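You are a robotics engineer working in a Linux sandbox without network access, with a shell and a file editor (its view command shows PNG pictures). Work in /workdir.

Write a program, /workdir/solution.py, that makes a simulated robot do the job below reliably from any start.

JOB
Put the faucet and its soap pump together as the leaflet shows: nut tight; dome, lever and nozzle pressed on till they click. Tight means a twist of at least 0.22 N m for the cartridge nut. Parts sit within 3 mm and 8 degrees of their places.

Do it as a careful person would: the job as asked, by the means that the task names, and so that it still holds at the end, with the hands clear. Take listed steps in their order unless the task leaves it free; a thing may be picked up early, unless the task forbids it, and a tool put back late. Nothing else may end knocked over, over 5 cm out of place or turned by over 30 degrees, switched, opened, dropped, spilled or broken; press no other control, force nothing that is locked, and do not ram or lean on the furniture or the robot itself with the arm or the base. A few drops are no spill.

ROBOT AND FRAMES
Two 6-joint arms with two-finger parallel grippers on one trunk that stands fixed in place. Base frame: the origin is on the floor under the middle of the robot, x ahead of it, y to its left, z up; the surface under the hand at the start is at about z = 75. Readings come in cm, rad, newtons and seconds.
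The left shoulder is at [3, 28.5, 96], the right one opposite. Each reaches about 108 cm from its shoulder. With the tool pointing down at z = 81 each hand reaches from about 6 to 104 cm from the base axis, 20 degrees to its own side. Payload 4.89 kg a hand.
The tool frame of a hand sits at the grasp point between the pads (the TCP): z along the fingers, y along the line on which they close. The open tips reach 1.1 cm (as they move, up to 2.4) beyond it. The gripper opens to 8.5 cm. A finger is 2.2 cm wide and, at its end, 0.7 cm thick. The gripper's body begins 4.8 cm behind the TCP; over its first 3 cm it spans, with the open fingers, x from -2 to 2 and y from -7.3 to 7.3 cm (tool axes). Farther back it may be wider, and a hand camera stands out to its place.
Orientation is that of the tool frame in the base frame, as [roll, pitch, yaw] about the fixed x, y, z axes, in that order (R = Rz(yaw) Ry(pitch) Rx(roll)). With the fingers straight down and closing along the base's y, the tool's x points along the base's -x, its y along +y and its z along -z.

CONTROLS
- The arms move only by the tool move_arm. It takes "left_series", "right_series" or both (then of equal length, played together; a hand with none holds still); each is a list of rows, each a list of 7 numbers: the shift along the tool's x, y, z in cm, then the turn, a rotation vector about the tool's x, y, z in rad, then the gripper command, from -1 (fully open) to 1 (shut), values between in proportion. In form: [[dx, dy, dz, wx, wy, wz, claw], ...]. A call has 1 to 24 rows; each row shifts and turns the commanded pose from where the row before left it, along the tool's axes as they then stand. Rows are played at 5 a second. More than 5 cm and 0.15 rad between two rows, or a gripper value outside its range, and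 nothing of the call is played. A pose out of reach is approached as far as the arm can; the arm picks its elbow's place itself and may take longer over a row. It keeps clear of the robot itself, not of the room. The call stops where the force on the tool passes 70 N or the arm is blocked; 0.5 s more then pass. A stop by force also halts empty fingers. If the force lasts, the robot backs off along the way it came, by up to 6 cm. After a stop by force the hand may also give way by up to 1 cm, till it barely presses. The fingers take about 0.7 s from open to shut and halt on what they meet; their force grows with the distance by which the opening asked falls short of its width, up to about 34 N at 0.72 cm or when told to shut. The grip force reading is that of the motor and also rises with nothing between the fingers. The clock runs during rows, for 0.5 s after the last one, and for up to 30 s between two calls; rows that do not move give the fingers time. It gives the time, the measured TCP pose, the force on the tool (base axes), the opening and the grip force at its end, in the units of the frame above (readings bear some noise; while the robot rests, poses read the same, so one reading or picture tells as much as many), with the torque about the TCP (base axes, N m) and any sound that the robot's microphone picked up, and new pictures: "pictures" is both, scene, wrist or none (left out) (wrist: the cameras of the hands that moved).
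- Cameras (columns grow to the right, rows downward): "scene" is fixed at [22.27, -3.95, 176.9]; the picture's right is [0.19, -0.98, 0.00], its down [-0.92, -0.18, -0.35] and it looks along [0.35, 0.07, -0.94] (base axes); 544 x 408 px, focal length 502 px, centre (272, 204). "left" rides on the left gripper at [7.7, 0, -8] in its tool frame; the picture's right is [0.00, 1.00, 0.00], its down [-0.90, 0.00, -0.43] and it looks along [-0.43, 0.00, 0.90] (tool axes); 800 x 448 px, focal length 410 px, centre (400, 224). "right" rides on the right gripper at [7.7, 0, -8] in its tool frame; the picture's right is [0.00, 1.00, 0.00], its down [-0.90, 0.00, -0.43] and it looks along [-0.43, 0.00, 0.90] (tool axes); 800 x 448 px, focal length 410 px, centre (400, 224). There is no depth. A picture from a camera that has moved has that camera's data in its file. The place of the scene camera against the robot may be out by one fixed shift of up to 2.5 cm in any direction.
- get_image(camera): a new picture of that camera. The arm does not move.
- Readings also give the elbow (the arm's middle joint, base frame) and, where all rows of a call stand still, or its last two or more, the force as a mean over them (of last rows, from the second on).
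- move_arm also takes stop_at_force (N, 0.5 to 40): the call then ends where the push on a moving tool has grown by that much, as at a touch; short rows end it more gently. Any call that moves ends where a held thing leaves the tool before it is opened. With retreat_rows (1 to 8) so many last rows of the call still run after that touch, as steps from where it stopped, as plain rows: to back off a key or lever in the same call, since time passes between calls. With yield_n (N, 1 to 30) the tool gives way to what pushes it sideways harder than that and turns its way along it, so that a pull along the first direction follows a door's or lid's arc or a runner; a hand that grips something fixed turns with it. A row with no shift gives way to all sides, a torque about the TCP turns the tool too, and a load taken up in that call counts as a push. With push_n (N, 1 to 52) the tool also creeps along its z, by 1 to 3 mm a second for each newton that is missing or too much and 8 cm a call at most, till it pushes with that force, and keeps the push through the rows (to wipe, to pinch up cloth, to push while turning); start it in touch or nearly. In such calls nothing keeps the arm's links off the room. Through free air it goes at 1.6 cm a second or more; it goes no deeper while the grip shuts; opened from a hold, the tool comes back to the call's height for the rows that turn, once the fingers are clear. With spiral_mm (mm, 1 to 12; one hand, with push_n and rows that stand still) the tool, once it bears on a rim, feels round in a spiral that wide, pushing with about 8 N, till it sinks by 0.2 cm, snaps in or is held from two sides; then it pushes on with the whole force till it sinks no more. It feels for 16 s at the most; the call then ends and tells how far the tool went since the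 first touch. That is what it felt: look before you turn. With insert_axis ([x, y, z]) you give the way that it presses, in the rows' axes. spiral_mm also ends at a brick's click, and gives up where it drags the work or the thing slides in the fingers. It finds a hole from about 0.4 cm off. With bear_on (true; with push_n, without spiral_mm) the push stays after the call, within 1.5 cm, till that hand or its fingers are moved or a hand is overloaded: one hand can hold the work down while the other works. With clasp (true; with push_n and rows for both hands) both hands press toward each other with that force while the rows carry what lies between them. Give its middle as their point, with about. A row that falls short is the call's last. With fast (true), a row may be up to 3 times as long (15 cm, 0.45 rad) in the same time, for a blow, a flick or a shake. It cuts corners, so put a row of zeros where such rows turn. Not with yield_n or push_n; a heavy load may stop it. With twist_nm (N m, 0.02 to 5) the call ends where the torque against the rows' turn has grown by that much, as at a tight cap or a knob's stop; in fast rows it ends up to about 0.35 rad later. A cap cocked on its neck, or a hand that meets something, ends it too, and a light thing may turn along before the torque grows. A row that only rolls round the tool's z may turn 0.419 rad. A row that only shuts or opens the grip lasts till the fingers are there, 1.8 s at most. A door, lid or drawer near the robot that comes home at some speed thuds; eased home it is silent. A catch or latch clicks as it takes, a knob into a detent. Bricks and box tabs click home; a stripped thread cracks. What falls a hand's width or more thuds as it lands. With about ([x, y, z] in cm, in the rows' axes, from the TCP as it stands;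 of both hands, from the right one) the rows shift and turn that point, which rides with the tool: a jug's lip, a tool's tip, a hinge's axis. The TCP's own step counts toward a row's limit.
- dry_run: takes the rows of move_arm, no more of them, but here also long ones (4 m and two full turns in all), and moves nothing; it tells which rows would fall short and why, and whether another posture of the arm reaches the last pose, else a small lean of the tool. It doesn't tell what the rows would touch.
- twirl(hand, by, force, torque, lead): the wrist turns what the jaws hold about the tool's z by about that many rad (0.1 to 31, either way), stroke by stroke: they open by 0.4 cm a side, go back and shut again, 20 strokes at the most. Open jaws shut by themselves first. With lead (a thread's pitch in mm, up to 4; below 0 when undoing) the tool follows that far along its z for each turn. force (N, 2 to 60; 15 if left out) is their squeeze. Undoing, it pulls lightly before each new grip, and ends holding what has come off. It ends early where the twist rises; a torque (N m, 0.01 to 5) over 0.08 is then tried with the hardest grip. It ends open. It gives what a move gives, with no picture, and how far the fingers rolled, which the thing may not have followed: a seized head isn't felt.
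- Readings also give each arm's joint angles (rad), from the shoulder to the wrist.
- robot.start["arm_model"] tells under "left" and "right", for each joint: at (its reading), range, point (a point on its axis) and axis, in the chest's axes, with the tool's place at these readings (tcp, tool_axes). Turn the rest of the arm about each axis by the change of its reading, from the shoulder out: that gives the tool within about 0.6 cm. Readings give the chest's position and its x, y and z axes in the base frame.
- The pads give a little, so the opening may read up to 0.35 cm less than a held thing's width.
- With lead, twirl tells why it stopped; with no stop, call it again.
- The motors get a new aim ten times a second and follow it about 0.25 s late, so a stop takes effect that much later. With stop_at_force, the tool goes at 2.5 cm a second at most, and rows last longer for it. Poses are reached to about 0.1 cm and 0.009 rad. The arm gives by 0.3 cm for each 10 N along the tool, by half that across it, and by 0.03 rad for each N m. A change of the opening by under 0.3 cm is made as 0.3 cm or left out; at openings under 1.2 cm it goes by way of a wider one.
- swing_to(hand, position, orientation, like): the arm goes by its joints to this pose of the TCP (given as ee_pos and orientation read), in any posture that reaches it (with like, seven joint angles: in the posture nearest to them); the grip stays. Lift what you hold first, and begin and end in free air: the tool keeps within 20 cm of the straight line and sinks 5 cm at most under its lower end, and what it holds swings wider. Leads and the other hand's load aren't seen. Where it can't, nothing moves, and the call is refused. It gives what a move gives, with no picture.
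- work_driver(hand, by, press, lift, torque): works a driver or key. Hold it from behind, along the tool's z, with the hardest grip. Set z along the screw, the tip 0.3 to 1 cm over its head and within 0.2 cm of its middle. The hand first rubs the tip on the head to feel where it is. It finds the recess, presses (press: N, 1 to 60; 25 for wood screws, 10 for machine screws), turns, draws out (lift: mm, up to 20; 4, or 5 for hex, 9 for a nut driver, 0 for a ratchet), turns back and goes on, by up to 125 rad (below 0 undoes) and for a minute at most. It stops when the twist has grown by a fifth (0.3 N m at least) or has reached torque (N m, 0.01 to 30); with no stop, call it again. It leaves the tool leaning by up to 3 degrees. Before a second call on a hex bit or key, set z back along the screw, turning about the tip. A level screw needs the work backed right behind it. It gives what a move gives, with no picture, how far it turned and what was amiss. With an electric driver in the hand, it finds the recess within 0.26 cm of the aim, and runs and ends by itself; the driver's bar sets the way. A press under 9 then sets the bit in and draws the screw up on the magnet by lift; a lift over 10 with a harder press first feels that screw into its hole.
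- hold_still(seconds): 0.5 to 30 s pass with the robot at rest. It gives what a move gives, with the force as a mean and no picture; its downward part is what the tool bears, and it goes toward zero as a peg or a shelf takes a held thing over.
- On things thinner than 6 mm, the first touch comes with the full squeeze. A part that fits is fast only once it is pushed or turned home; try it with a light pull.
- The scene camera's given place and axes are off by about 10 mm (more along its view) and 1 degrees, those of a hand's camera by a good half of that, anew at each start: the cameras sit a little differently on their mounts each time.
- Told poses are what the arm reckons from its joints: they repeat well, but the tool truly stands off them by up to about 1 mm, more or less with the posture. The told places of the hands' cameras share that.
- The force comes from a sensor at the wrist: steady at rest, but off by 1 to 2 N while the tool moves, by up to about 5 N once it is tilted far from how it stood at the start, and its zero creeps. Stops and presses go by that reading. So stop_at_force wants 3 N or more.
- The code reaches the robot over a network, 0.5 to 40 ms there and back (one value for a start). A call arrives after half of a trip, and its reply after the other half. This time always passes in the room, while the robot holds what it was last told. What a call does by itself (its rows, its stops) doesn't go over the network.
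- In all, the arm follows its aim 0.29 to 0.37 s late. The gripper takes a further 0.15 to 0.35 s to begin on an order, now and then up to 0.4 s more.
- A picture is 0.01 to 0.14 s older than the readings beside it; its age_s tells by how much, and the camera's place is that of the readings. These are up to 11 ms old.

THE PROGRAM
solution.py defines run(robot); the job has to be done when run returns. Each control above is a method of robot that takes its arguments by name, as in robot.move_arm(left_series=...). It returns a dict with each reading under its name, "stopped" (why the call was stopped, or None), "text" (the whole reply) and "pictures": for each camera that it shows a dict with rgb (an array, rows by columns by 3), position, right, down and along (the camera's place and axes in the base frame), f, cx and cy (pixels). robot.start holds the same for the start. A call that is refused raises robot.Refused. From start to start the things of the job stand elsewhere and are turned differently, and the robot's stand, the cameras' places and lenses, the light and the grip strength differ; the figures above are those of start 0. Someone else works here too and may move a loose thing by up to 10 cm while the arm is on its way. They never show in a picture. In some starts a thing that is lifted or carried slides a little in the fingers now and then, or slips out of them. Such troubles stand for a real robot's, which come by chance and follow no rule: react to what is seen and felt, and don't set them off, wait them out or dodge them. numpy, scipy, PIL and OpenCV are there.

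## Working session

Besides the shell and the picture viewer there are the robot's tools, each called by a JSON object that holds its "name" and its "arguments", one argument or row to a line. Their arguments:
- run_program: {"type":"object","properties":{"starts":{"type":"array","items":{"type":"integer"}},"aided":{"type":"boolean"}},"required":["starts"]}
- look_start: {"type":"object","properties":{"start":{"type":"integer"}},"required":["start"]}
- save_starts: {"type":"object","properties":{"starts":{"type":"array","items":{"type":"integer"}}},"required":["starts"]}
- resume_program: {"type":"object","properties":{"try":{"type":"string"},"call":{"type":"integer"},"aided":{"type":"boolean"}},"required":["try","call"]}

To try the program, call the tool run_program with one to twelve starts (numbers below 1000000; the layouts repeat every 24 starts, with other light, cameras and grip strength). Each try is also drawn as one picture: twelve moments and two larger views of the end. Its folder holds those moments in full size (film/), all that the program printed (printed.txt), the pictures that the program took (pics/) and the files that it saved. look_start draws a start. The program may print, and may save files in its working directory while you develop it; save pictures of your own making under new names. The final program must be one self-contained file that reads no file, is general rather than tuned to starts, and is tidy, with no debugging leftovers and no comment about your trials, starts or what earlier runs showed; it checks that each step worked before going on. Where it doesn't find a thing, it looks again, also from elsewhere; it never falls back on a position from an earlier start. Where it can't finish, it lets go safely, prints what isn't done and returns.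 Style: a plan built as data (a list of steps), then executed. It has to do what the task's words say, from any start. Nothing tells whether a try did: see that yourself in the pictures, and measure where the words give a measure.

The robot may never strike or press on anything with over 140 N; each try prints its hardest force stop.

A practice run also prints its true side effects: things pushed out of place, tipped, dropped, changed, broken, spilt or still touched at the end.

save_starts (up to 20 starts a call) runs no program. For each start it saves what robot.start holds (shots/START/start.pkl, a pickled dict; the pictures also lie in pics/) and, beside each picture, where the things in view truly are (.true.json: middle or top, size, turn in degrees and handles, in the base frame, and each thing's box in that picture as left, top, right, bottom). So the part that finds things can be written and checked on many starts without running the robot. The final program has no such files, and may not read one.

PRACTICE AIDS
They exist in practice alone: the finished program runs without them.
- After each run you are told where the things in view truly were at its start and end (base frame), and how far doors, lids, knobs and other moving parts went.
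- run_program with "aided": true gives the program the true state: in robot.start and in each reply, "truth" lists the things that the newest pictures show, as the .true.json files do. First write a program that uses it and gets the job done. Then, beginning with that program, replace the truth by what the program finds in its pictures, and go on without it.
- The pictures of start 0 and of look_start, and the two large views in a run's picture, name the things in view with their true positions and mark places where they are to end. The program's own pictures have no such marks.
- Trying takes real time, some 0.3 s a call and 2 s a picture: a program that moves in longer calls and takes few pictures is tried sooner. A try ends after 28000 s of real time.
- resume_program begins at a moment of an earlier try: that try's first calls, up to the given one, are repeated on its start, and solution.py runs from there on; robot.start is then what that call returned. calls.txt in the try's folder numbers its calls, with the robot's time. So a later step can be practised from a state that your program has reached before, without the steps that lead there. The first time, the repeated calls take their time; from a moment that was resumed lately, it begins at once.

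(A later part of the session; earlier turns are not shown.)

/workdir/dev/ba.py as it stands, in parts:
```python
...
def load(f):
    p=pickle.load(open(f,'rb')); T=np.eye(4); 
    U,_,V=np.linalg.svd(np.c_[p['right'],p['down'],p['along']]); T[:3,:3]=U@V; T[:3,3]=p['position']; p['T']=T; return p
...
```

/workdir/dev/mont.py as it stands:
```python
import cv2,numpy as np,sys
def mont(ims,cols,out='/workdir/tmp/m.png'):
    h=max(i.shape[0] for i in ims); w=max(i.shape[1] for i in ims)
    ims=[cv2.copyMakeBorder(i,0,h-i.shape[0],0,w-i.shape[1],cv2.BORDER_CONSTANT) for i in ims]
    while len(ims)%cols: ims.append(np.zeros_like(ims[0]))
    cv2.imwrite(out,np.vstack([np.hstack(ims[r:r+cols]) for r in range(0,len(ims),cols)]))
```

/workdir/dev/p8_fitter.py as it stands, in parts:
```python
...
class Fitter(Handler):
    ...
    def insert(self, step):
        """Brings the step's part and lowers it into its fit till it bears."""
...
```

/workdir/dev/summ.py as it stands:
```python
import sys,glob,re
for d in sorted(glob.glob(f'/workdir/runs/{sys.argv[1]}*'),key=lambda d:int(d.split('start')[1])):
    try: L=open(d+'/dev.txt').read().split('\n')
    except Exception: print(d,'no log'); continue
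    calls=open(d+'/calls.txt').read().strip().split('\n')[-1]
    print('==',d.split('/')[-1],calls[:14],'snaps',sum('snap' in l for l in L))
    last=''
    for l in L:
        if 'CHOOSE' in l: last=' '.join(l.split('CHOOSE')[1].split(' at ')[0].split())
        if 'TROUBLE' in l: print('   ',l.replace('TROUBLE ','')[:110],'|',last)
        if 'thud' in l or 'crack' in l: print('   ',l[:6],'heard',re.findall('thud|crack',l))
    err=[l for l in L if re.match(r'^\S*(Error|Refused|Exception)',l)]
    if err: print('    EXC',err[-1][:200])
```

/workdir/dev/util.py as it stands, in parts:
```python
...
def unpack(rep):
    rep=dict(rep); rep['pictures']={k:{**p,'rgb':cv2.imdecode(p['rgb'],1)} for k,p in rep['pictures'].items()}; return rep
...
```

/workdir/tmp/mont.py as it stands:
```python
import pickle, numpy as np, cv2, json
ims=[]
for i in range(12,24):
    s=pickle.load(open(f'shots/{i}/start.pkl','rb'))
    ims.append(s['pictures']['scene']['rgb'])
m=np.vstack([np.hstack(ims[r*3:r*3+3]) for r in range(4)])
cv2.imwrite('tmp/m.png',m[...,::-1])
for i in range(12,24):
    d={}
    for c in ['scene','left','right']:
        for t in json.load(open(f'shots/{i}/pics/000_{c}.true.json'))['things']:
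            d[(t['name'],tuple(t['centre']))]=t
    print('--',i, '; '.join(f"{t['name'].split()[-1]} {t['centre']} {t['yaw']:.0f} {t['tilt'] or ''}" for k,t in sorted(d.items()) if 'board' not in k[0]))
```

{"name": "run_program", "arguments": {
  "starts": [0,2,4,7,9,12,17,22]
}}

```text
start 0: the program ran to its end; ended at 961 s after 339 calls; force stops 0; side effects: none; picture: runs/015_start0/film.png
truly, at the start (base frame, cm): bearing ring middle [49.0, -3.9, 75.4], turned -63.0 degrees; bearing ring middle [51.8, -35.0, 75.4], turned -160.0 degrees; swivel spout middle [67.5, 8.0, 78.3], turned -107.0 degrees; faucet cartridge middle [82.8, -29.0, 78.2], turned 67.0 degrees; soap pump middle [48.2, 22.6, 77.9], turned 20.0 degrees; cartridge nut middle [58.3, -7.4, 75.9], turned -45.0 degrees; dome cover middle [60.1, -20.3, 76.3], turned -117.0 degrees; faucet lever middle [74.2, -35.7, 76.9], turned -142.0 degrees; pump nozzle middle [51.8, 3.9, 76.2], turned 97.0 degrees; spout rest middle [65.7, 11.9, 77.5], turned -87.0 degrees; pump block middle [72.0, 25.5, 76.0], turned -90.0 degrees; kick board clip middle [55.8, -45.5, 75.7], turned -90.0 degrees; oak kick board middle [63.0, -54.9, 80.4], turned -180.0 degrees; kick board clip middle [68.8, -45.5, 75.7], turned -90.0 degrees
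truly, at the end (base frame, cm): bearing ring middle [66.5, -1.5, 88.7], turned -91.0 degrees; bearing ring middle [66.5, -1.6, 83.2], turned -130.0 degrees; swivel spout middle [59.1, -1.2, 87.6], turned -92.0 degrees; soap pump middle [66.5, -12.5, 83.1], turned 13.0 degrees; dome cover middle [66.5, -1.5, 90.4], turned -105.0 degrees; faucet lever middle [63.4, -1.4, 94.0], turned -91.0 degrees; pump nozzle middle [64.2, -12.6, 85.8], turned -89.0 degrees; oak kick board middle [63.0, -54.9, 80.4], turned -180.0 degrees; kick board clip middle [55.8, -45.5, 75.7], turned -90.0 degrees; board rest middle [63.0, -54.2, 76.3], turned 180.0 degrees; kick board clip middle [68.8, -45.5, 75.7], turned -90.0 degrees
The faucet and its soap pump are assembled.

start 2: the program ran to its end; ended at 800 s after 296 calls; force stops 0; side effects: none; picture: runs/015_start2/film.png
truly, at the start (base frame, cm): bearing ring middle [82.4, 7.3, 75.4], turned 26.0 degrees; bearing ring middle [93.3, 24.4, 75.4], turned -3.0 degrees; swivel spout middle [86.9, 5.4, 77.9], turned 139.0 degrees; faucet cartridge middle [77.6, 29.6, 78.2], turned 85.0 degrees; soap pump middle [65.7, 0.2, 77.9], turned -133.0 degrees; cartridge nut middle [85.5, 28.8, 75.9], turned 57.0 degrees; dome cover middle [63.7, 23.5, 76.3], turned -22.0 degrees; faucet lever middle [73.8, 38.4, 76.9], turned 108.0 degrees; pump nozzle middle [80.4, -21.0, 76.2], turned 160.0 degrees; faucet leaflet middle [45.2, 0.0, 88.3], turned 91.0 degrees; pump block middle [68.0, -20.5, 76.0], turned 90.0 degrees
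truly, at the end (base frame, cm): bearing ring middle [73.5, 6.5, 88.7], turned 59.0 degrees; bearing ring middle [73.5, 6.5, 83.2], turned -8.0 degrees; swivel spout middle [80.9, 6.3, 87.6], turned 89.0 degrees; soap pump middle [73.5, 17.5, 83.1], turned -118.0 degrees; dome cover middle [73.5, 6.5, 90.4], turned -15.0 degrees; faucet lever middle [76.6, 6.5, 94.0], turned 90.0 degrees; pump nozzle middle [75.8, 17.5, 85.8], turned 90.0 degrees; kick board clip middle [71.2, 50.5, 75.7], turned 90.0 degrees; oak kick board middle [77.0, 59.9, 80.4], turned 0.0 degrees; plinth leaflet middle [46.1, 80.5, 88.3], turned 90.0 degrees
The faucet and its soap pump are assembled.

start 4: the program ran to its end; ended at 901 s after 330 calls; force stops 0; side effects: none; picture: runs/015_start4/film.png
truly, at the start (base frame, cm): bearing ring middle [42.5, -6.0, 75.4], turned 70.0 degrees; bearing ring middle [79.4, -40.5, 75.4], turned 85.0 degrees; swivel spout middle [43.7, 2.5, 76.9], turned 134.0 degrees; faucet cartridge middle [44.0, -34.1, 78.2], turned -148.0 degrees; soap pump middle [72.6, 27.3, 77.9], turned 166.0 degrees; cartridge nut middle [47.8, -24.3, 75.9], turned -63.0 degrees; dome cover middle [64.2, -28.3, 76.3], turned -96.0 degrees; faucet lever middle [80.6, -28.5, 76.9], turned 69.0 degrees; pump nozzle middle [52.1, 26.3, 76.2], turned 58.0 degrees; pump block middle [62.0, 25.5, 76.0], turned -90.0 degrees; spout rest middle [56.0, 15.5, 77.5], turned -90.0 degrees; faucet leaflet middle [83.4, 0.9, 88.3], turned -87.0 degrees
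truly, at the end (base frame, cm): bearing ring middle [56.5, -1.5, 88.7], turned 70.0 degrees; bearing ring middle [56.5, -1.5, 83.2], turned 116.0 degrees; swivel spout middle [49.1, -1.3, 87.6], turned -91.0 degrees; soap pump middle [56.5, -12.4, 83.1], turned 160.0 degrees; dome cover middle [56.5, -1.5, 90.4], turned -64.0 degrees; faucet lever middle [53.4, -1.5, 94.0], turned -90.0 degrees; pump nozzle middle [54.2, -12.3, 85.8], turned -93.0 degrees; oak kick board middle [53.0, -54.9, 80.4], turned -180.0 degrees; kick board clip middle [45.8, -45.5, 75.7], turned -90.0 degrees; kick board clip middle [58.8, -45.5, 75.7], turned -90.0 degrees; board rest middle [53.0, -54.2, 76.3], turned 180.0 degrees; pump block middle [62.0, 25.5, 76.0], turned -90.0 degrees
The faucet and its soap pump are assembled.

start 7: the program ran to its end; ended at 782 s after 314 calls; force stops 0; side effects: none; picture: runs/015_start7/film.png
truly, at the start (base frame, cm): bearing ring middle [62.0, -2.1, 75.4], turned 142.0 degrees; bearing ring middle [64.1, -25.0, 75.4], turned -138.0 degrees; swivel spout middle [63.0, 1.0, 77.9], turned 7.0 degrees; faucet cartridge middle [54.7, -21.2, 78.2], turned 11.0 degrees; soap pump middle [66.6, 32.9, 77.9], turned -111.0 degrees; cartridge nut middle [79.2, -16.5, 75.9], turned -73.0 degrees; dome cover middle [83.3, 5.8, 76.3], turned 121.0 degrees; faucet lever middle [89.2, -28.4, 76.9], turned -35.0 degrees; pump nozzle middle [53.0, 15.4, 76.2], turned -12.0 degrees; kick board clip middle [60.8, -40.5, 75.7], turned -90.0 degrees
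truly, at the end (base frame, cm): bearing ring middle [71.5, 3.5, 88.7], turned 112.0 degrees; bearing ring middle [71.5, 3.5, 83.2], turned -112.0 degrees; swivel spout middle [64.1, 3.4, 87.6], turned -89.0 degrees; soap pump middle [71.5, -7.4, 83.1], turned -105.0 degrees; dome cover middle [71.5, 3.5, 90.4], turned 120.0 degrees; faucet lever middle [68.4, 3.5, 94.0], turned -90.0 degrees; pump nozzle middle [69.2, -7.4, 85.8], turned -90.0 degrees; oak kick board middle [68.0, -49.9, 80.4], turned -180.0 degrees; kick board clip middle [60.8, -40.5, 75.7], turned -90.0 degrees; board rest middle [68.0, -49.2, 76.3], turned 180.0 degrees; kick board clip middle [73.8, -40.5, 75.7], turned -90.0 degrees
The faucet and its soap pump are assembled.

start 9: the program ran to its end; ended at 778 s after 282 calls; force stops 0; side effects: none; picture: runs/015_start9/film.png
truly, at the start (base frame, cm): bearing ring middle [63.3, 5.8, 75.4], turned 120.0 degrees; bearing ring middle [81.8, 7.3, 75.4], turned 48.0 degrees; swivel spout middle [81.8, -15.5, 78.6], turned 123.0 degrees; faucet cartridge middle [95.2, -3.8, 78.2], turned -18.0 degrees; soap pump middle [79.3, -30.2, 77.9], turned -136.0 degrees; cartridge nut middle [81.7, 33.0, 75.9], turned -120.0 degrees; dome cover middle [63.6, 29.1, 76.3], turned -66.0 degrees; faucet lever middle [75.1, 20.7, 76.9], turned 80.0 degrees; pump nozzle middle [65.6, -9.0, 76.2], turned 59.0 degrees; kick board clip middle [71.2, 40.5, 75.7], turned 90.0 degrees; oak kick board middle [77.0, 49.9, 80.4], turned 0.0 degrees; kick board clip middle [84.2, 40.5, 75.7], turned 90.0 degrees; faucet leaflet middle [45.3, -1.6, 88.3], turned 90.0 degrees; board rest middle [77.0, 49.2, 76.3], turned 0.0 degrees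; pump block middle [68.0, -30.5, 76.0], turned 90.0 degrees
truly, at the end (base frame, cm): bearing ring middle [73.5, -3.5, 83.2], turned 121.0 degrees; swivel spout middle [80.8, -3.6, 87.7], turned 90.0 degrees; soap pump middle [73.5, 7.5, 83.1], turned -81.0 degrees; dome cover middle [73.5, -3.5, 90.4], turned -91.0 degrees; faucet lever middle [76.6, -3.6, 94.0], turned 90.0 degrees; pump nozzle middle [75.8, 7.5, 85.8], turned 89.0 degrees; plinth leaflet middle [46.1, 70.5, 88.3], turned 90.0 degrees; oak kick board middle [77.0, 49.9, 80.4], turned 0.0 degrees; kick board clip middle [71.2, 40.5, 75.7], turned 90.0 degrees; pump block middle [68.0, -30.5, 76.0], turned 90.0 degrees; board rest middle [77.0, 49.2, 76.3], turned 0.0 degrees
The faucet and its soap pump are assembled.

start 12: the program ran to its end; ended at 988 s after 376 calls; force stops 0; side effects: none; picture: runs/015_start12/film.png
truly, at the start (base frame, cm): bearing ring middle [43.0, 11.4, 75.4], turned -64.0 degrees; bearing ring middle [37.6, -18.3, 75.4], turned -161.0 degrees; swivel spout middle [51.3, 21.5, 80.4], turned -89.0 degrees; faucet cartridge middle [44.7, -9.0, 78.2], turned 66.0 degrees; soap pump middle [60.0, 14.2, 77.9], turned 111.0 degrees; cartridge nut middle [42.4, -27.0, 75.9], turned 55.0 degrees; dome cover middle [46.3, 0.6, 76.3], turned -74.0 degrees; faucet lever middle [59.3, -27.4, 76.9], turned 18.0 degrees; pump nozzle middle [45.0, 31.1, 76.2], turned -127.0 degrees; pump block middle [62.0, 30.5, 76.0], turned -90.0 degrees; spout rest middle [51.7, 21.6, 77.5], turned -89.0 degrees
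truly, at the end (base frame, cm): bearing ring middle [49.1, 4.3, 75.4], turned -64.0 degrees; bearing ring middle [56.5, 3.5, 83.2], turned -154.0 degrees; swivel spout middle [49.1, 3.5, 87.6], turned -90.0 degrees; soap pump middle [56.6, -7.5, 83.1], turned 168.0 degrees; dome cover middle [56.5, 3.5, 90.5], turned -134.0 degrees; faucet lever middle [53.4, 3.5, 94.0], turned -91.0 degrees; pump nozzle middle [54.3, -7.5, 85.8], turned -90.0 degrees; oak kick board middle [53.0, -49.9, 80.4], turned -180.0 degrees; board rest middle [53.0, -49.2, 76.3], turned 180.0 degrees; kick board clip middle [45.8, -40.5, 75.7], turned -90.0 degrees; kick board clip middle [58.8, -40.5, 75.7], turned -90.0 degrees; pump block middle [62.0, 30.5, 76.0], turned -90.0 degrees; spout rest middle [51.7, 21.6, 77.5], turned -89.0 degrees; cabinet floor panel middle [53.0, -70.5, 76.9], turned -90.0 degrees
The faucet and its soap pump are assembled.

start 17: the program ran to its end; ended at 883 s after 331 calls; force stops 0; side effects: none; picture: runs/015_start17/film.png
truly, at the start (base frame, cm): bearing ring middle [54.5, -22.4, 75.4], turned -168.0 degrees; bearing ring middle [46.4, -19.2, 75.4], turned -148.0 degrees; swivel spout middle [74.6, 6.8, 76.9], turned 57.0 degrees; faucet cartridge middle [48.4, 7.6, 78.2], turned -112.0 degrees; soap pump middle [46.0, -2.1, 77.9], turned -49.0 degrees; cartridge nut middle [54.1, -35.5, 75.9], turned -62.0 degrees; dome cover middle [68.2, -29.1, 76.3], turned -13.0 degrees; faucet lever middle [79.6, -34.8, 76.9], turned -116.0 degrees; pump nozzle middle [44.3, 16.6, 76.2], turned -71.0 degrees; kick board clip middle [63.8, -45.5, 75.7], turned -90.0 degrees; oak kick board middle [58.0, -54.9, 80.4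], turned -180.0 degrees; spout rest middle [61.0, 15.5, 77.5], turned -90.0 degrees; board rest middle [58.0, -54.2, 76.3], turned 180.0 degrees; kick board clip middle [50.8, -45.5, 75.7], turned -90.0 degrees; pump block middle [67.0, 25.5, 76.0], turned -90.0 degrees
truly, at the end (base frame, cm): bearing ring middle [61.5, -1.5, 88.7], turned -169.0 degrees; bearing ring middle [61.5, -1.5, 83.2], turned -149.0 degrees; swivel spout middle [54.1, -1.5, 87.6], turned -90.0 degrees; soap pump middle [61.5, -12.4, 83.1], turned -114.0 degrees; dome cover middle [61.5, -1.5, 90.4], turned 21.0 degrees; faucet lever middle [58.4, -1.5, 94.0], turned -90.0 degrees; pump nozzle middle [59.2, -12.4, 85.8], turned -92.0 degrees; oak kick board middle [58.0, -54.9, 80.4], turned -180.0 degrees; kick board clip middle [50.8, -45.5, 75.7], turned -90.0 degrees; board rest middle [58.0, -54.2, 76.3], turned 180.0 degrees; kick board clip middle [63.8, -45.5, 75.7], turned -90.0 degrees; pump block middle [67.0, 25.5, 76.0], turned -90.0 degrees
The faucet and its soap pump are assembled.

start 22: the program ran to its end; ended at 878 s after 346 calls; force stops 0; side effects: none; picture: runs/015_start22/film.png
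truly, at the start (base frame, cm): bearing ring middle [46.7, -17.1, 75.4], turned -138.0 degrees; bearing ring middle [41.1, -25.6, 75.4], turned -100.0 degrees; swivel spout middle [63.5, 5.0, 76.9], turned 36.0 degrees; faucet cartridge middle [70.0, -16.0, 78.2], turned 102.0 degrees; soap pump middle [70.3, -7.9, 77.9], turned -53.0 degrees; cartridge nut middle [51.6, -31.2, 75.9], turned -17.0 degrees; dome cover middle [64.1, -25.6, 76.3], turned -155.0 degrees; faucet lever middle [38.4, -46.3, 76.9], turned -6.0 degrees; pump nozzle middle [41.5, 7.2, 76.2], turned -1.0 degrees; pump block middle [62.0, 20.5, 76.0], turned -90.0 degrees; spout rest middle [56.0, 10.6, 77.5], turned -90.0 degrees; kick board clip middle [58.8, -50.5, 75.7], turned -90.0 degrees; oak kick board middle [53.0, -59.9, 80.4], turned -180.0 degrees; kick board clip middle [45.8, -50.5, 75.7], turned -90.0 degrees; board rest middle [53.0, -59.2, 76.3], turned 180.0 degrees
truly, at the end (base frame, cm): bearing ring middle [56.5, -6.5, 83.2], turned -70.0 degrees; swivel spout middle [49.1, -6.6, 87.6], turned -90.0 degrees; faucet cartridge middle [56.3, -6.5, 90.2], turned -90.0 degrees; soap pump middle [56.5, -17.4, 83.1], turned -24.0 degrees; dome cover middle [56.5, -6.5, 90.5], turned -134.0 degrees; faucet lever middle [53.4, -6.5, 94.0], turned -90.0 degrees; pump nozzle middle [54.2, -17.4, 85.8], turned -90.0 degrees; oak kick board middle [53.0, -59.9, 80.4], turned -180.0 degrees; kick board clip middle [45.8, -50.5, 75.7], turned -90.0 degrees; kick board clip middle [58.8, -50.5, 75.7], turned -90.0 degrees; board rest middle [53.0, -59.2, 76.3], turned 180.0 degrees; pump block middle [62.0, 20.5, 76.0], turned -90.0 degrees
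The faucet and its soap pump are assembled.
```

```bash
cd /workdir; python dev/summ.py 015; grep -n -E "STEP|CHOOSE|EXAMINE|TROUBLE" runs/015_start12/dev.txt | cut -c1-210
```

```text
== 015_start0 339 961.2 s mo snaps 3
    [119] the spout could not be made out in the hand | spout left cost 8.3
    [122] the part slipped out of the fingers | spout left cost 8.3
== 015_start2 296 800.2 s mo snaps 3
== 015_start4 330 901.2 s mo snaps 3
    [89] something near the spout has been moved | spout left cost 3.5
    [186] the cartridge nut is no longer between the fingers | cartridge nut right cost 2.5
== 015_start7 314 782.3 s mo snaps 3
== 015_start9 282 778.4 s mo snaps 3
== 015_start12 376 988.3 s mo snaps 3
    [111] the bearing ring is no longer between the fingers | bearing ring left cost 2.5
    [124] there is no way to take the bearing ring | bearing ring left cost 2.5
    [135] there is no way to take the bearing ring | bearing ring left cost 2.5
    [195] the cartridge nut could not be made out in the hand | cartridge nut right cost 2.5
    [340] something near the nozzle has been moved | nozzle right cost 3.1
== 015_start17 331 882.5 s mo snaps 3
    [72] the part slipped out of the fingers | soap pump right cost 3.2
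    [194] the part slipped out of the fingers | cartridge nut right cost 2.6
== 015_start22 346 878.2 s mo snaps 2
    [112] the bearing ring is no longer between the fingers | bearing ring right cost 2.4
    [133] the part slipped out of the fingers | bearing ring right cost 2.4
    [174] the part slipped out of the fingers | cartridge right cost 3.8
1:[0] STEP find the deck and the parts 0
2:[45] STEP lower bearing ring over the body 0
3:[45] CHOOSE bearing ring right cost 2.8 at [ 37.78 -18.27  74.93] open 1.4 grip 0 slant 0.0 goal [57.  4. 83.] 0.0 spin -150.0 slide [0. 0.] cpu 2.0
20:[63] STEP make room for the spout 0
21:[63] CHOOSE bearing ring left cost 2.5 at [43.01 11.52 74.96] open 1.4 grip 0 slant 0.0 goal [57.  4. 88.] 0.0 spin 120.0 slide [0. 0.] cpu 0.2
22:[63] CHOOSE dome right cost 8.2 at [46.29  0.67 74.92] open 1.4 grip 0 slant 30.0 goal [57.  4. 89.] 0.0 spin -135.0 slide [ 0.  -2.5] cpu 5.1
23:[63] CHOOSE dome right cost 4.2 at [46.29  0.67 74.92] open 1.4 grip 0 slant 0.0 goal [ 49. -20.  75.] 0.0 spin 165.0 slide [0. 0.] cpu 3.5
24:[63] CHOOSE dome right cost 4.2 at [46.29  0.67 74.92] open 1.4 grip 0 slant 0.0 goal [ 49. -20.  75.] 0.0 spin 165.0 slide [0. 0.] cpu 2.7
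38:[85] EXAMINE dome at [ 49.44 -19.57  76.39] -> 0.74 [ 49.46 -19.52  76.36] lean 0.0 cpu 1
39:[85] CHOOSE soap pump left cost 2.9 at [60.02 14.3  74.98] open 1.4 grip 0 slant 0.0 goal [57. -7. 80.] 0.0 spin 105.0 slide [0. 0.] cpu 0.8
40:[85] STEP spout over the body 0
41:[85] CHOOSE spout left cost 3.0 at [58.58 21.76 76.27] open 1.4 grip 0 slant 1.0 goal [57.  4. 84.] 0.0 spin 0.0 slide [0. 0.] cpu 0.6
57:[105] STEP upper bearing ring over the body 0
58:[105] CHOOSE bearing ring left cost 2.5 at [43.01 11.52 74.96] open 1.4 grip 0 slant 0.0 goal [57.  4. 88.] 0.0 spin 120.0 slide [0. 0.] cpu 0.1
65:[111] TROUBLE the bearing ring is no longer between the fingers
68:[124] EXAMINE bearing ring at [48.99  4.39 75.52] -> 0.81 [49.01  4.37 75.42] lean 2.0 cpu 5
69:[124] TROUBLE there is no way to take the bearing ring
74:[135] EXAMINE bearing ring at [49.13  4.35 75.55] -> 0.8 [49.11  4.35 75.42] lean 1.0 cpu 5
75:[135] TROUBLE there is no way to take the bearing ring
77:[146] EXAMINE bearing ring at [56.46  3.5  88.67] -> 0.5 [56.45  3.55 88.66] lean 0.0 cpu 9
78:[155] EXAMINE bearing ring at [73.86 14.5  77.56] -> 0.35 [74.7  11.73 77.57] lean 76.0 cpu 7
79:[162] EXAMINE bearing ring at [74.83 -0.05 77.43] -> 0.45 [75.23  3.89 77.58] lean 72.0 cpu 6
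80:[162] STEP cartridge into the body, key in the slot 0
81:[162] CHOOSE cartridge right cost 3.2 at [44.5  -8.79 75.  ] open 1.4 grip 0 slant 0.0 goal [57.  4. 87.] 0.0 spin 0.0 slide [0. 0.] cpu 0.3
126:[182] STEP cartridge nut screwed tight 0
127:[182] CHOOSE cartridge nut right cost 2.5 at [ 42.53 -26.96  74.9 ] open 1.4 grip 0 slant 0.0 goal [57.  4. 89.] 0.0 spin 135.0 slide [0. 0.] cpu 0.8
157:[195] TROUBLE the cartridge nut could not be made out in the hand
163:[209] EXAMINE cartridge nut at [43.45 -7.5  75.81] -> 0.85 [43.42 -7.43 75.86] lean 0.0 cpu 1
166:[214] CHOOSE cartridge nut right cost 2.6 at [43.41 -7.43 74.96] open 1.4 grip 0 slant 0.0 goal [57.  4. 89.] 0.0 spin -150.0 slide [0. 0.] cpu 1.3
182:[232] CHOOSE cartridge nut left cost 3.3 at [56.57  3.55 89.51] open 1.4 grip 0 slant 0.0 goal [57.  4. 90.] 0.0 spin 120.0 slide [0. 0.] cpu 0.7
196:[246] STEP dome pressed on 0
197:[246] CHOOSE dome right cost 2.6 at [ 49.47 -19.52  75.01] open 1.4 grip 0 slant 0.0 goal [57.  4. 89.] 0.0 spin -90.0 slide [0. 0.] cpu 1.9
214:[269] STEP lever pressed on 0
215:[269] CHOOSE lever right cost 3.2 at [ 58.49 -24.35  74.93] open 1.4 grip 0 slant 0.0 goal [57.  4. 92.] 0.0 spin 0.0 slide [0. 0.] cpu 0.3
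231:[289] STEP soap pump into its flange 0
232:[289] CHOOSE soap pump left cost 3.0 at [60.02 14.3  74.98] open 1.4 grip 0 slant 0.0 goal [57. -7. 80.] 0.0 spin 105.0 slide [0. 0.] cpu 0.9
247:[309] STEP nozzle pressed on 0
248:[309] CHOOSE nozzle left cost 2.8 at [46.84 29.8  75.02] open 1.4 grip 0 slant 0.0 goal [57. -7. 85.] 0.0 spin -15.0 slide [0. 0.] cpu 0.3
268:[331] STEP nozzle facing front 0
269:[337] CHOOSE nozzle right cost 3.1 at [56.56 -7.46 84.61] open 1.4 grip 0 slant 0.0 goal [57. -7. 85.] 0.0 spin 30.0 slide [0. 0.] cpu 0.3
272:[340] TROUBLE something near the nozzle has been moved
273:[350] CHOOSE nozzle right cost 3.1 at [56.63 -7.44 84.63] open 1.4 grip 0 slant 0.0 goal [57. -7. 85.] 0.0 spin -15.0 slide [0. 0.] cpu 0.9
280:[367] STEP spout facing front 0
```

```bash
cd /workdir; sed -n '140,160p;262,272p' runs/015_start12/dev.txt | cut -c1-170; echo; grep -n -E "STEP|CHOOSE|EXAMINE|TROUBLE|push_n|twirl" runs/015_start22/dev.txt | cut -c1-250 | sed "s/'insert_axis': [^]]*]//" | sed -n '8,60p'
```

```text
[195]   fit NUT 0.39 moved [ 0.03 -0.05  0.57] [0.5 0.2 0. ] in deck [-0.15  0.03 12.73]
[195]   fit NUT 0.22 moved [ 0.05 -0.09 -0.19] [1.1 1.1 0.3] in deck [ 0.39 -0.1  11.98]
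[195]   fit NUT 0.38 moved [-0.37  0.35  0.55] [ 0.3  0.1 -0.1] in deck [-0.19  0.04 12.7 ]
[195]   fit NUT 0.19 moved [ 0.11 -0.09  0.16] [ 0.4  0.4 -0. ] in deck [-0.23  0.02 11.72]
[195]   fit NUT 0.16 moved [ 0.14 -0.11 -0.06] [-1.3 -1.5 -0.2] in deck [ 0.3  -0.15 11.5 ]
[195]   fit NUT 0.28 moved [-0.15  0.05  0.76] [-1.6 -1.2 -0.6] in deck [-0.52  0.18 12.3 ]
[195]   fit NUT 0.39 moved [-0.02  0.   -0.57] [0.8 0.6 0. ] in deck [-0.1   0.02 12.79]
[195]   fit NUT 0.32 moved [ 0.3  -0.33 -0.45] [-0.9 -0.8  0.2] in deck [ 0.03 -0.01 12.91]
[195]   fit NUT 0.17 moved [-0.17  0.08 -0.06] [ 3.   3.3 -0.2] in deck [-0.52  0.18 13.28]
[195]   fit NUT 0.38 moved [ 0.09 -0.12  0.04] [-5.8 -5.8 -0.1] in deck [-0.09  0.02 12.78]
[195]   fit NUT 0.33 moved [-0.03  0.02 -0.02] [1.9 1.9 0.1] in deck [-0.25  0.05 12.74]
[195]   fit NUT 0.2 moved [ 0.11 -0.15  0.11] [-5.2 -5.1 -0. ] in deck [ 0.03 -0.01 12.86]
[195]   fit NUT 0.3 moved [-0.1   0.1  -0.01] [3.2 2.9 0.4] in deck [-0.33  0.07 12.76]
[195]   fit NUT 0.22 moved [ 0.03 -0.05  0.07] [ 1.5  1.  -0.5] in deck [ 0.33 -0.1  12.94]
[195]   fit NUT 0.32 moved [-0.12  0.07  0.07] [0.7 0.4 0.3] in deck [-0.49  0.14 12.89]
[195]   fit NUT 0.19 moved [-0.11  0.1   0.02] [ 1.4  1.4 -0. ] in deck [ 0.69 -0.21 13.2 ]
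[195]   fit NUT 0.35 moved [-0.05  0.03  0.07] [ 0.3 -0.8  0.7] in deck [-0.74  0.19 13.07]
[195] TROUBLE the cartridge nut could not be made out in the hand
[196] move_arm r 6 {'stop_at_force': 10} pos [56.71, 3.51, 99.16] F [-0.2, 0.2, -1.6] w 4.9 24.1 
[199]   fit NUT 0.84 moved [ 0.05 -0.02 -0.03] [-0.1 -0.  -0. ] in deck [13.11 11.12 -5.52]
[199]   fit DECK 0.0 moved [-0.12  0.    0.01] [ 0. -0.  0.] in deck [-0.12  0.    0.01]
[325] move_arm l 6 {'stop_at_force': 5.0} pos [56.45, -7.53, 88.43] F [-0.5, 0.2, -1.2] w 2.48 24.9 stopped in row 5 (left hand): touch
[326] move_arm l 12 {'push_n': 9, 'insert_axis': [0.0019999986666669337, -0.006592592648516742, 0.999976268582162], 'spiral_mm': 3} pos [56.61, -7.53, 87.89] F [-6.4, 1.8
[327] move_arm l 12 {'push_n': 24, 'insert_axis': [0.0029999955000020247, -0.003592629694411734, 0.9999890464594494]} pos [56.73, -7.6, 87.01] F [-8.3, 3.3, 23.8] w 2.45 
[328] move_arm l 1 {} pos [56.71, -7.6, 87.03] F [-0.1, -0.4, -0.1] w 3.37 0.0 
[331]   fit NOZZLE 0.78 moved [ 0.1  -0.   -0.08] [ 0.1 -0.1 -4.1] in deck [ 0.1  11.    2.57]
[331]   fit NOZZLE 0.69 moved [ 0.19 -0.02 -0.48] [ 0.2 -0.2 -1.6] in deck [ 0.19 10.98  2.77]
[331] STEP nozzle facing front 0
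[337] CHOOSE nozzle right cost 3.1 at [56.56 -7.46 84.61] open 1.4 grip 0 slant 0.0 goal [57. -7. 85.] 0.0 spin 30.0 slide [0. 0.] cpu 0.3
[340]   fit NOZZLE 0.83 moved [-0.09 -0.01 -0.  ] [-0.1 -0.   0.7] in deck [-0.04 11.02  2.6 ]
[340]   fit PUMP_BLOCK 0.17 moved [-0.01 -0.05  0.  ] [0.  0.  0.3] in deck [ -5.57 -27.03  -7.  ]
[340] TROUBLE something near the nozzle has been moved

45:[85] EXAMINE spout at [79.34 18.48 79.33] -> 0.67 [80.13 18.22 77.65] lean 15.0 cpu 8
46:[85] CHOOSE spout left cost 4.5 at [72.29 16.94 75.71] open 1.4 grip 0 slant 15.0 goal [56. -6. 84.] 0.0 spin 30.0 slide [0. 0.] cpu 0.5
64:[105] STEP upper bearing ring over the body 0
65:[105] CHOOSE bearing ring right cost 2.4 at [ 46.59 -17.03  75.02] open 1.4 grip 0 slant 0.0 goal [56. -6. 88.] 0.0 spin -180.0 slide [0. 0.] cpu 0.6
72:[112] TROUBLE the bearing ring is no longer between the fingers
74:[122] EXAMINE bearing ring at [ 40.49 -21.77  75.45] -> 0.78 [ 40.48 -21.68  75.4 ] lean 0.0 cpu 3
75:[122] CHOOSE bearing ring right cost 2.4 at [ 40.48 -21.68  75.  ] open 1.4 grip 0 slant 0.0 goal [56. -6. 88.] 0.0 spin 0.0 slide [0. 0.] cpu 0.1
84:[133] TROUBLE the part slipped out of the fingers
87:[144] EXAMINE bearing ring at [ 41.82 -20.41  75.44] -> 0.77 [ 41.8  -20.35  75.42] lean 0.0 cpu 3
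88:[144] CHOOSE bearing ring right cost 2.3 at [ 41.8  -20.35  75.02] open 1.4 grip 0 slant 0.0 goal [56. -6. 88.] 0.0 spin 150.0 slide [0. 0.] cpu 0.3
105:[163] STEP cartridge into the body, key in the slot 0
106:[163] CHOOSE cartridge right cost 3.8 at [ 69.74 -16.01  75.01] open 1.4 grip 0 slant 1.0 goal [56. -6. 87.] 0.0 spin 45.0 slide [0. 0.] cpu 0.6
119:[174] TROUBLE the part slipped out of the fingers
122:[185] EXAMINE cartridge at [ 63.65 -13.6   78.21] -> 0.63 [ 63.57 -13.23  78.18] lean 1.0 cpu 19
123:[185] CHOOSE cartridge right cost 6.3 at [ 63.69 -13.27  74.93] open 1.4 grip 0 slant 16.0 goal [56. -6. 87.] 0.0 spin 30.0 slide [0.7 0. ] cpu 2.4
140:[203] STEP cartridge nut screwed tight 0
141:[203] CHOOSE cartridge nut right cost 2.5 at [ 51.5  -31.19  75.03] open 1.4 grip 0 slant 0.0 goal [56. -6. 89.] 0.0 spin 135.0 slide [0. 0.] cpu 0.9
158:[222] CHOOSE cartridge nut right cost 3.1 at [56.45 -6.48 89.49] open 1.4 grip 0 slant 0.0 goal [56. -6. 89.] 0.0 spin -150.0 slide [0. 0.] cpu 0.7
170:[230] twirl r 0 {'hand': 'right', 'by': 25.0, 'torque': 0.33, 'lead': 2.0, 'force': 25} pos [56.48, -6.48, 91.63] F [0.6, 0.3, 0.8] w 7.32 0.0 fingers rolled: 18.5 / strokes: 7
171:[231] twirl r 0 {'hand': 'right', 'by': 25.0, 'torque': 0.33, 'lead': 2.0, 'force': 25} pos [56.5, -6.46, 91.68] F [1.4, 0.3, 0.6] w 7.28 0.0 fingers rolled: 0.698 / strokes: 2 / stopped: the twist at the wrist rose to the torque asked for
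175:[234] STEP dome pressed on 0
176:[234] CHOOSE dome right cost 2.8 at [ 64.04 -25.6   74.98] open 1.4 grip 0 slant 0.0 goal [56. -6. 89.] 0.0 spin 165.0 slide [0. 0.] cpu 1.0
188:[250] move_arm r 12 {'push_n': 24, } pos [56.59, -6.42, 90.45] F [-0.5, -0.7, 18.4] w 5.64 28.1 
189:[251] move_arm r 12 {'push_n': 36, } pos [56.62, -6.41, 88.55] F [-0.8, 0.0, 35.7] w 5.44 29.1 
194:[255] STEP lever pressed on 0
195:[255] CHOOSE lever right cost 2.6 at [ 38.62 -43.21  74.98] open 1.4 grip 0 slant 0.0 goal [56. -6. 92.] 0.0 spin 0.0 slide [0. 0.] cpu 0.2
207:[271] move_arm r 12 {'push_n': 24, } pos [56.48, -6.48, 94.74] F [-3.9, -3.0, 22.3] w 3.76 29.7 heard: snap
211:[275] STEP soap pump into its flange 0
212:[275] CHOOSE soap pump right cost 3.0 at [70.21 -7.82 74.99] open 1.4 grip 0 slant 0.0 goal [ 56. -17.  80.] 0.0 spin 120.0 slide [0. 0.] cpu 1.0
243:[290] move_arm r 12 {'push_n': 9, , 'spiral_mm': 3} pos [56.5, -17.57, 85.88] F [0.3, 1.2, 1.4] w 2.56 29.9 the right tool went since the first touch: [0.03, -0.17, 0
247:[293] STEP nozzle pressed on 0
248:[293] CHOOSE nozzle right cost 3.7 at [41.45  9.51 75.02] open 1.4 grip 0 slant 0.0 goal [ 56. -17.  85.] 0.0 spin -45.0 slide [0. 0.] cpu 0.3
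261:[310] move_arm r 12 {'push_n': 9, , 'spiral_mm': 3} pos [56.78, -17.5, 87.84] F [-4.7, -0.5, 8.9] w 2.44 29.6 the right tool went since the first touch: [0.18, 0.04,
262:[311] move_arm r 12 {'push_n': 24, } pos [56.78, -17.56, 87.34] F [-7.3, -2.2, 23.2] w 2.44 29.3 heard: snap
266:[315] STEP nozzle facing front 0
267:[321] CHOOSE nozzle right cost 2.8 at [ 56.49 -17.48  84.64] open 1.4 grip 0 slant 0.0 goal [ 56. -17.  85.] 0.0 spin 0.0 slide [0. 0.] cpu 0.3
274:[337] STEP spout facing front 0
```

```bash
cd /workdir; python dev/show.py 015_start12 195 199 340; cp tmp/m.png tmp/m1.png; python dev/show.py 015_start0 117 119; cp tmp/m.png tmp/m2.png; grep -E "^\[(11[0-9]|12[0-3])\]" runs/015_start0/dev.txt | cut -c1-170 | awk '!/fit SPOUT 0\.[0-2]/' | head -30;  grep -E "^\[(8[5-9])\]" runs/015_start4/dev.txt | cut -c1-170
```

```text
[111] move_arm l 12 {'stop_at_force': 5.0} pos [74.28, 6.07, 80.44] F [-0.6, 0.2, 0.7] w 6.53 0.0 
[112] move_arm l 5 {'stop_at_force': 5.0} pos [74.39, 5.91, 78.97] F [-0.3, -0.1, 0.3] w 6.53 0.0 
[113]   fit SPOUT 0.65 moved [ 0.01  0.   -0.  ] [-0.3 -0.1  0.4] in deck [-8.35 -7.24 -6.38]
[114] move_arm l 1 {} pos [74.41, 5.92, 78.99] F [-0.6, 0.4, -0.3] w 5.2 33.4 
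[116]   fit SPOUT 0.6 moved [-0.18 -0.04 -0.03] [-1.1  4.2  0.1] in deck [-8.71 -7.29 -4.53]
[116]   fit SPOUT 0.56 moved [-0.26 -0.09 -0.05] [-0.2 -0.7  0.7] in deck [-8.2  -7.33 -4.63]
[116]   fit SPOUT 0.47 moved [ 0.39  0.1  -0.11] [-0.1 -0.4  2. ] in deck [-8.73 -7.3  -4.61]
[116]   fit SPOUT 0.59 moved [0.13 0.03 0.17] [ 0.3 -1.5  1. ] in deck [-8.45 -7.28 -4.98]
[116]   fit SPOUT 0.36 moved [-0.03 -0.1  -0.01] [ 0.1 -1.4  0. ] in deck [-8.08 -7.36 -5.22]
[116]   fit SPOUT 0.53 moved [0.55 0.14 0.06] [ 0.2 -0.7  0.8] in deck [-8.63 -7.27 -5.06]
[116]   fit SPOUT 0.44 moved [-0.15 -0.07  0.18] [-0.  -0.7  1. ] in deck [-8.84 -7.25 -5.51]
[116]   fit SPOUT 0.51 moved [0.35 0.06 0.17] [ 0.7 -2.3  1.9] in deck [-8.92 -7.25 -5.51]
[116]   fit SPOUT 0.47 moved [-0.01  0.05 -0.29] [-0.1  1.2  1.5] in deck [-8.47 -7.27 -4.22]
[116]   fit SPOUT 0.56 moved [-0.21 -0.04  0.02] [-0.9  3.6  0.1] in deck [-8.03 -7.34 -3.97]
[116]   fit SPOUT 0.31 moved [-0.03 -0.   -0.05] [-1.3  3.6 -1.6] in deck [-8.2  -7.3  -4.61]
[116]   fit SPOUT 0.43 moved [-0.18 -0.08 -0.04] [-1.8  4.2 -0.9] in deck [-8.72 -7.28 -4.53]
[116]   fit SPOUT 0.59 moved [ 0.15  0.07 -0.03] [ 1.6 -4.7  0.6] in deck [-8.7  -7.27 -4.52]
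[116]   fit SPOUT 0.53 moved [-0.22  0.   -0.03] [-0.4  4.7 -3.1] in deck [-8.73 -7.29 -4.53]
[116]   fit SPOUT 0.35 moved [-0.16 -0.11 -0.03] [-2.6  4.  -1.6] in deck [-8.72 -7.27 -4.53]
[116]   fit SPOUT 0.37 moved [0.27 0.11 0.07] [ 1.2 -2.7 -1.4] in deck [-8.89 -7.27 -4.35]
[116]   fit SPOUT 0.43 moved [-0.05  0.06 -0.1 ] [ 0.7  2.5 -0.8] in deck [-8.57 -7.26 -4.62]
[116]   fit SPOUT 0.33 moved [-0.13 -0.15 -0.04] [-3.3  3.3 -1.5] in deck [-8.72 -7.27 -4.53]
[116]   fit SPOUT 0.5 moved [-0.13  0.09 -0.06] [1.4 3.4 0.2] in deck [-8.65 -7.28 -4.57]
[116]   fit SPOUT 0.35 moved [-0.07 -0.19 -0.03] [-4.   2.5  2.9] in deck [-8.73 -7.27 -4.53]
[116]   fit SPOUT 0.77 moved [-0.2   0.17 -0.03] [2.7 4.2 0.7] in deck [-8.73 -7.29 -4.53]
[119]   fit SPOUT 0.31 moved [-0.06  0.05 -0.06] [0.1 0.6 1.7] in deck [ 0.53 -0.23  8.58]
[119]   fit SPOUT 0.31 moved [-0.15  0.11  0.05] [1.3 1.4 0.4] in deck [ 0.49 -0.2   8.09]
[119]   fit SPOUT 0.32 moved [-0.14  0.03 -0.05] [ 0.   0.1 -0.7] in deck [ 0.54 -0.3   9.18]
[119] TROUBLE the spout could not be made out in the hand
[120] move_arm l 6 {'stop_at_force': 10} pos [66.63, -1.69, 96.48] F [-0.4, -0.2, -2.7] w 5.2 33.6 
[85] EXAMINE spout at [40.39  8.26 79.5 ] -> 0.61 [40.86  8.17 77.66] lean 15.0 cpu 8
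[85] CHOOSE spout left cost 3.5 at [42.47  0.39 75.7 ] open 1.4 grip 0 slant 15.0 goal [56. -2. 84.] 0.0 spin -30.0 slide [0. 0.] cpu 0.4
[86] move_arm l 1 {} pos [37.2, 4.79, 95.62] F [-0.4, -0.1, 1.1] w 6.6 0.1 
[89]   fit SPOUT 0.73 moved [ 0.02 -0.04  0.09] [-0.3 -0.   0.3] in deck [13.98 -2.   -6.21]
[89]   fit DOME 0.14 moved [ 0.02  0.05 -0.  ] [-0. -0.  0.] in deck [-7.75 26.71 -7.  ]
[89]   fit SPOUT 0.75 moved [-0.01 -0.01 -0.01] [-0.2 -0.  -0. ] in deck [13.97 -1.99 -6.22]
[89] TROUBLE something near the spout has been movedTraceback (most recent call last):
  File "/workdir/dev/show.py", line 9, in <module>
    n,k,r=log[c]; r=unpack(r); h=k['camera']; last=[x[2] for x in log[:c] if 'left_ee_pos' in x[2]][-1]
                                 ~^^^^^^^^^^
KeyError: 'camera'
```

View /workdir/tmp/m1.png

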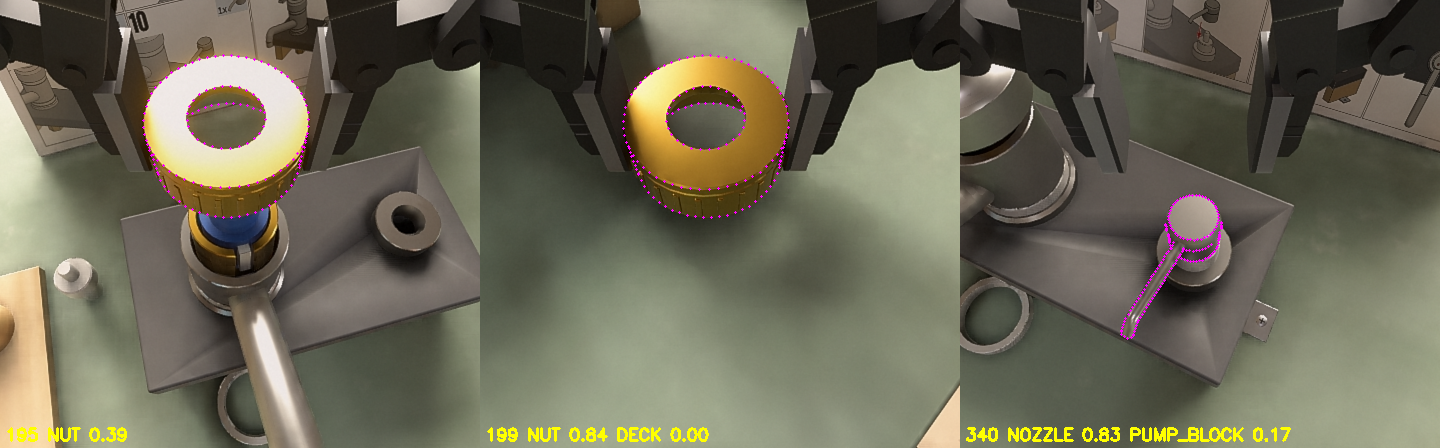

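View /workdir/tmp/m2.png

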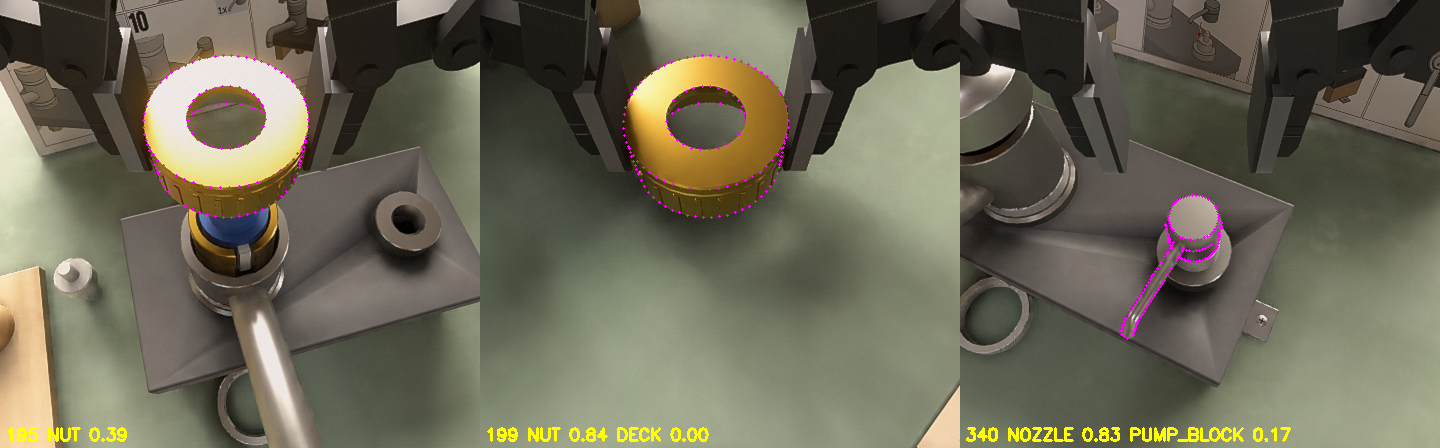

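```bash
cd /workdir; python dev/show.py 015_start0 113 116 119; grep -E "^\[(119|12[0-9]|13[0-9])\]" runs/015_start0/dev.txt | cut -c1-200 | awk '!/fit SPOUT 0\.[0-2]/' | head -12; python - <<'EOF'
import sys; sys.path.insert(0,'dev')
from util import *
for st in (0,2,4,7,9,12,17,22):
    log=pickle.load(open(f'runs/015_start{st}/log.pkl','rb'))
    out={}
    for i,(n,k,r) in enumerate(log):
        if n=='get_image':
            im=cv2.GaussianBlur(unpack(r)['pictures'][k['camera']]['rgb'],(0,0),1).reshape(-1,3); out.setdefault(k['camera'],[]).append(np.percentile(im,99.9,axis=0))
    print(st,{h:(np.max(v,0),np.median(v,0)) for h,v in out.items()})
EOF
```

```text
[119]   fit SPOUT 0.31 moved [-0.06  0.05 -0.06] [0.1 0.6 1.7] in deck [ 0.53 -0.23  8.58]
[119]   fit SPOUT 0.31 moved [-0.15  0.11  0.05] [1.3 1.4 0.4] in deck [ 0.49 -0.2   8.09]
[119]   fit SPOUT 0.32 moved [-0.14  0.03 -0.05] [ 0.   0.1 -0.7] in deck [ 0.54 -0.3   9.18]
[119] TROUBLE the spout could not be made out in the hand
[120] move_arm l 6 {'stop_at_force': 10} pos [66.63, -1.69, 96.48] F [-0.4, -0.2, -2.7] w 5.2 33.6 
[122] move_arm l 21 {} pos [53.79, -29.42, 87.21] F [-1.5, -0.4, 0.6] w 0.64 1.3 stopped in row 8 (left hand): the held thing left the tool; the commanded pose is now the measured one
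[122] TROUBLE the part slipped out of the fingers
[123] move_arm l 1 {} pos [53.79, -29.41, 87.2] F [-1.1, 0.4, 0.3] w 0.0 18.4 
[135] EXAMINE spout at [ 60.18 -19.95  79.99] -> 0.44 [ 60.53 -19.43  77.51] lean 169.0 cpu 40
0 {'right': (array([255., 255., 255.]), array([241., 240., 240.])), 'left': (array([255., 255., 255.]), array([245.5, 255. , 255. ]))}
2 {'right': (array([255., 255., 255.]), array([252., 246., 249.])), 'left': (array([242., 247., 251.]), array([214., 218., 221.]))}
4 {'right': (array([255., 255., 255.]), array([255., 254., 254.])), 'left': (array([255., 255., 255.]), array([245. , 241.5, 243. ]))}
7 {'right': (array([255., 255., 255.]), array([243. , 244.5, 244.5])), 'left': (array([255., 255., 255.]), array([255., 255., 255.]))}
9 {'right': (array([255., 255., 255.]), array([254., 249., 244.])), 'left': (array([255., 255., 255.]), array([252.5, 253.5, 255. ]))}
12 {'right': (array([255., 255., 255.]), array([253. , 239.5, 233. ])), 'left': (array([255., 255., 255.]), array([255., 255., 254.]))}
17 {'right': (array([255., 255., 255.]), array([254., 255., 254.])), 'left': (array([255., 255., 255.]), array([254., 255., 255.]))}
22 {'right': (array([255., 255., 255.]), array([244., 245., 239.])), 'left': (array([250., 251., 241.]), array([234., 231., 226.]))}
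```

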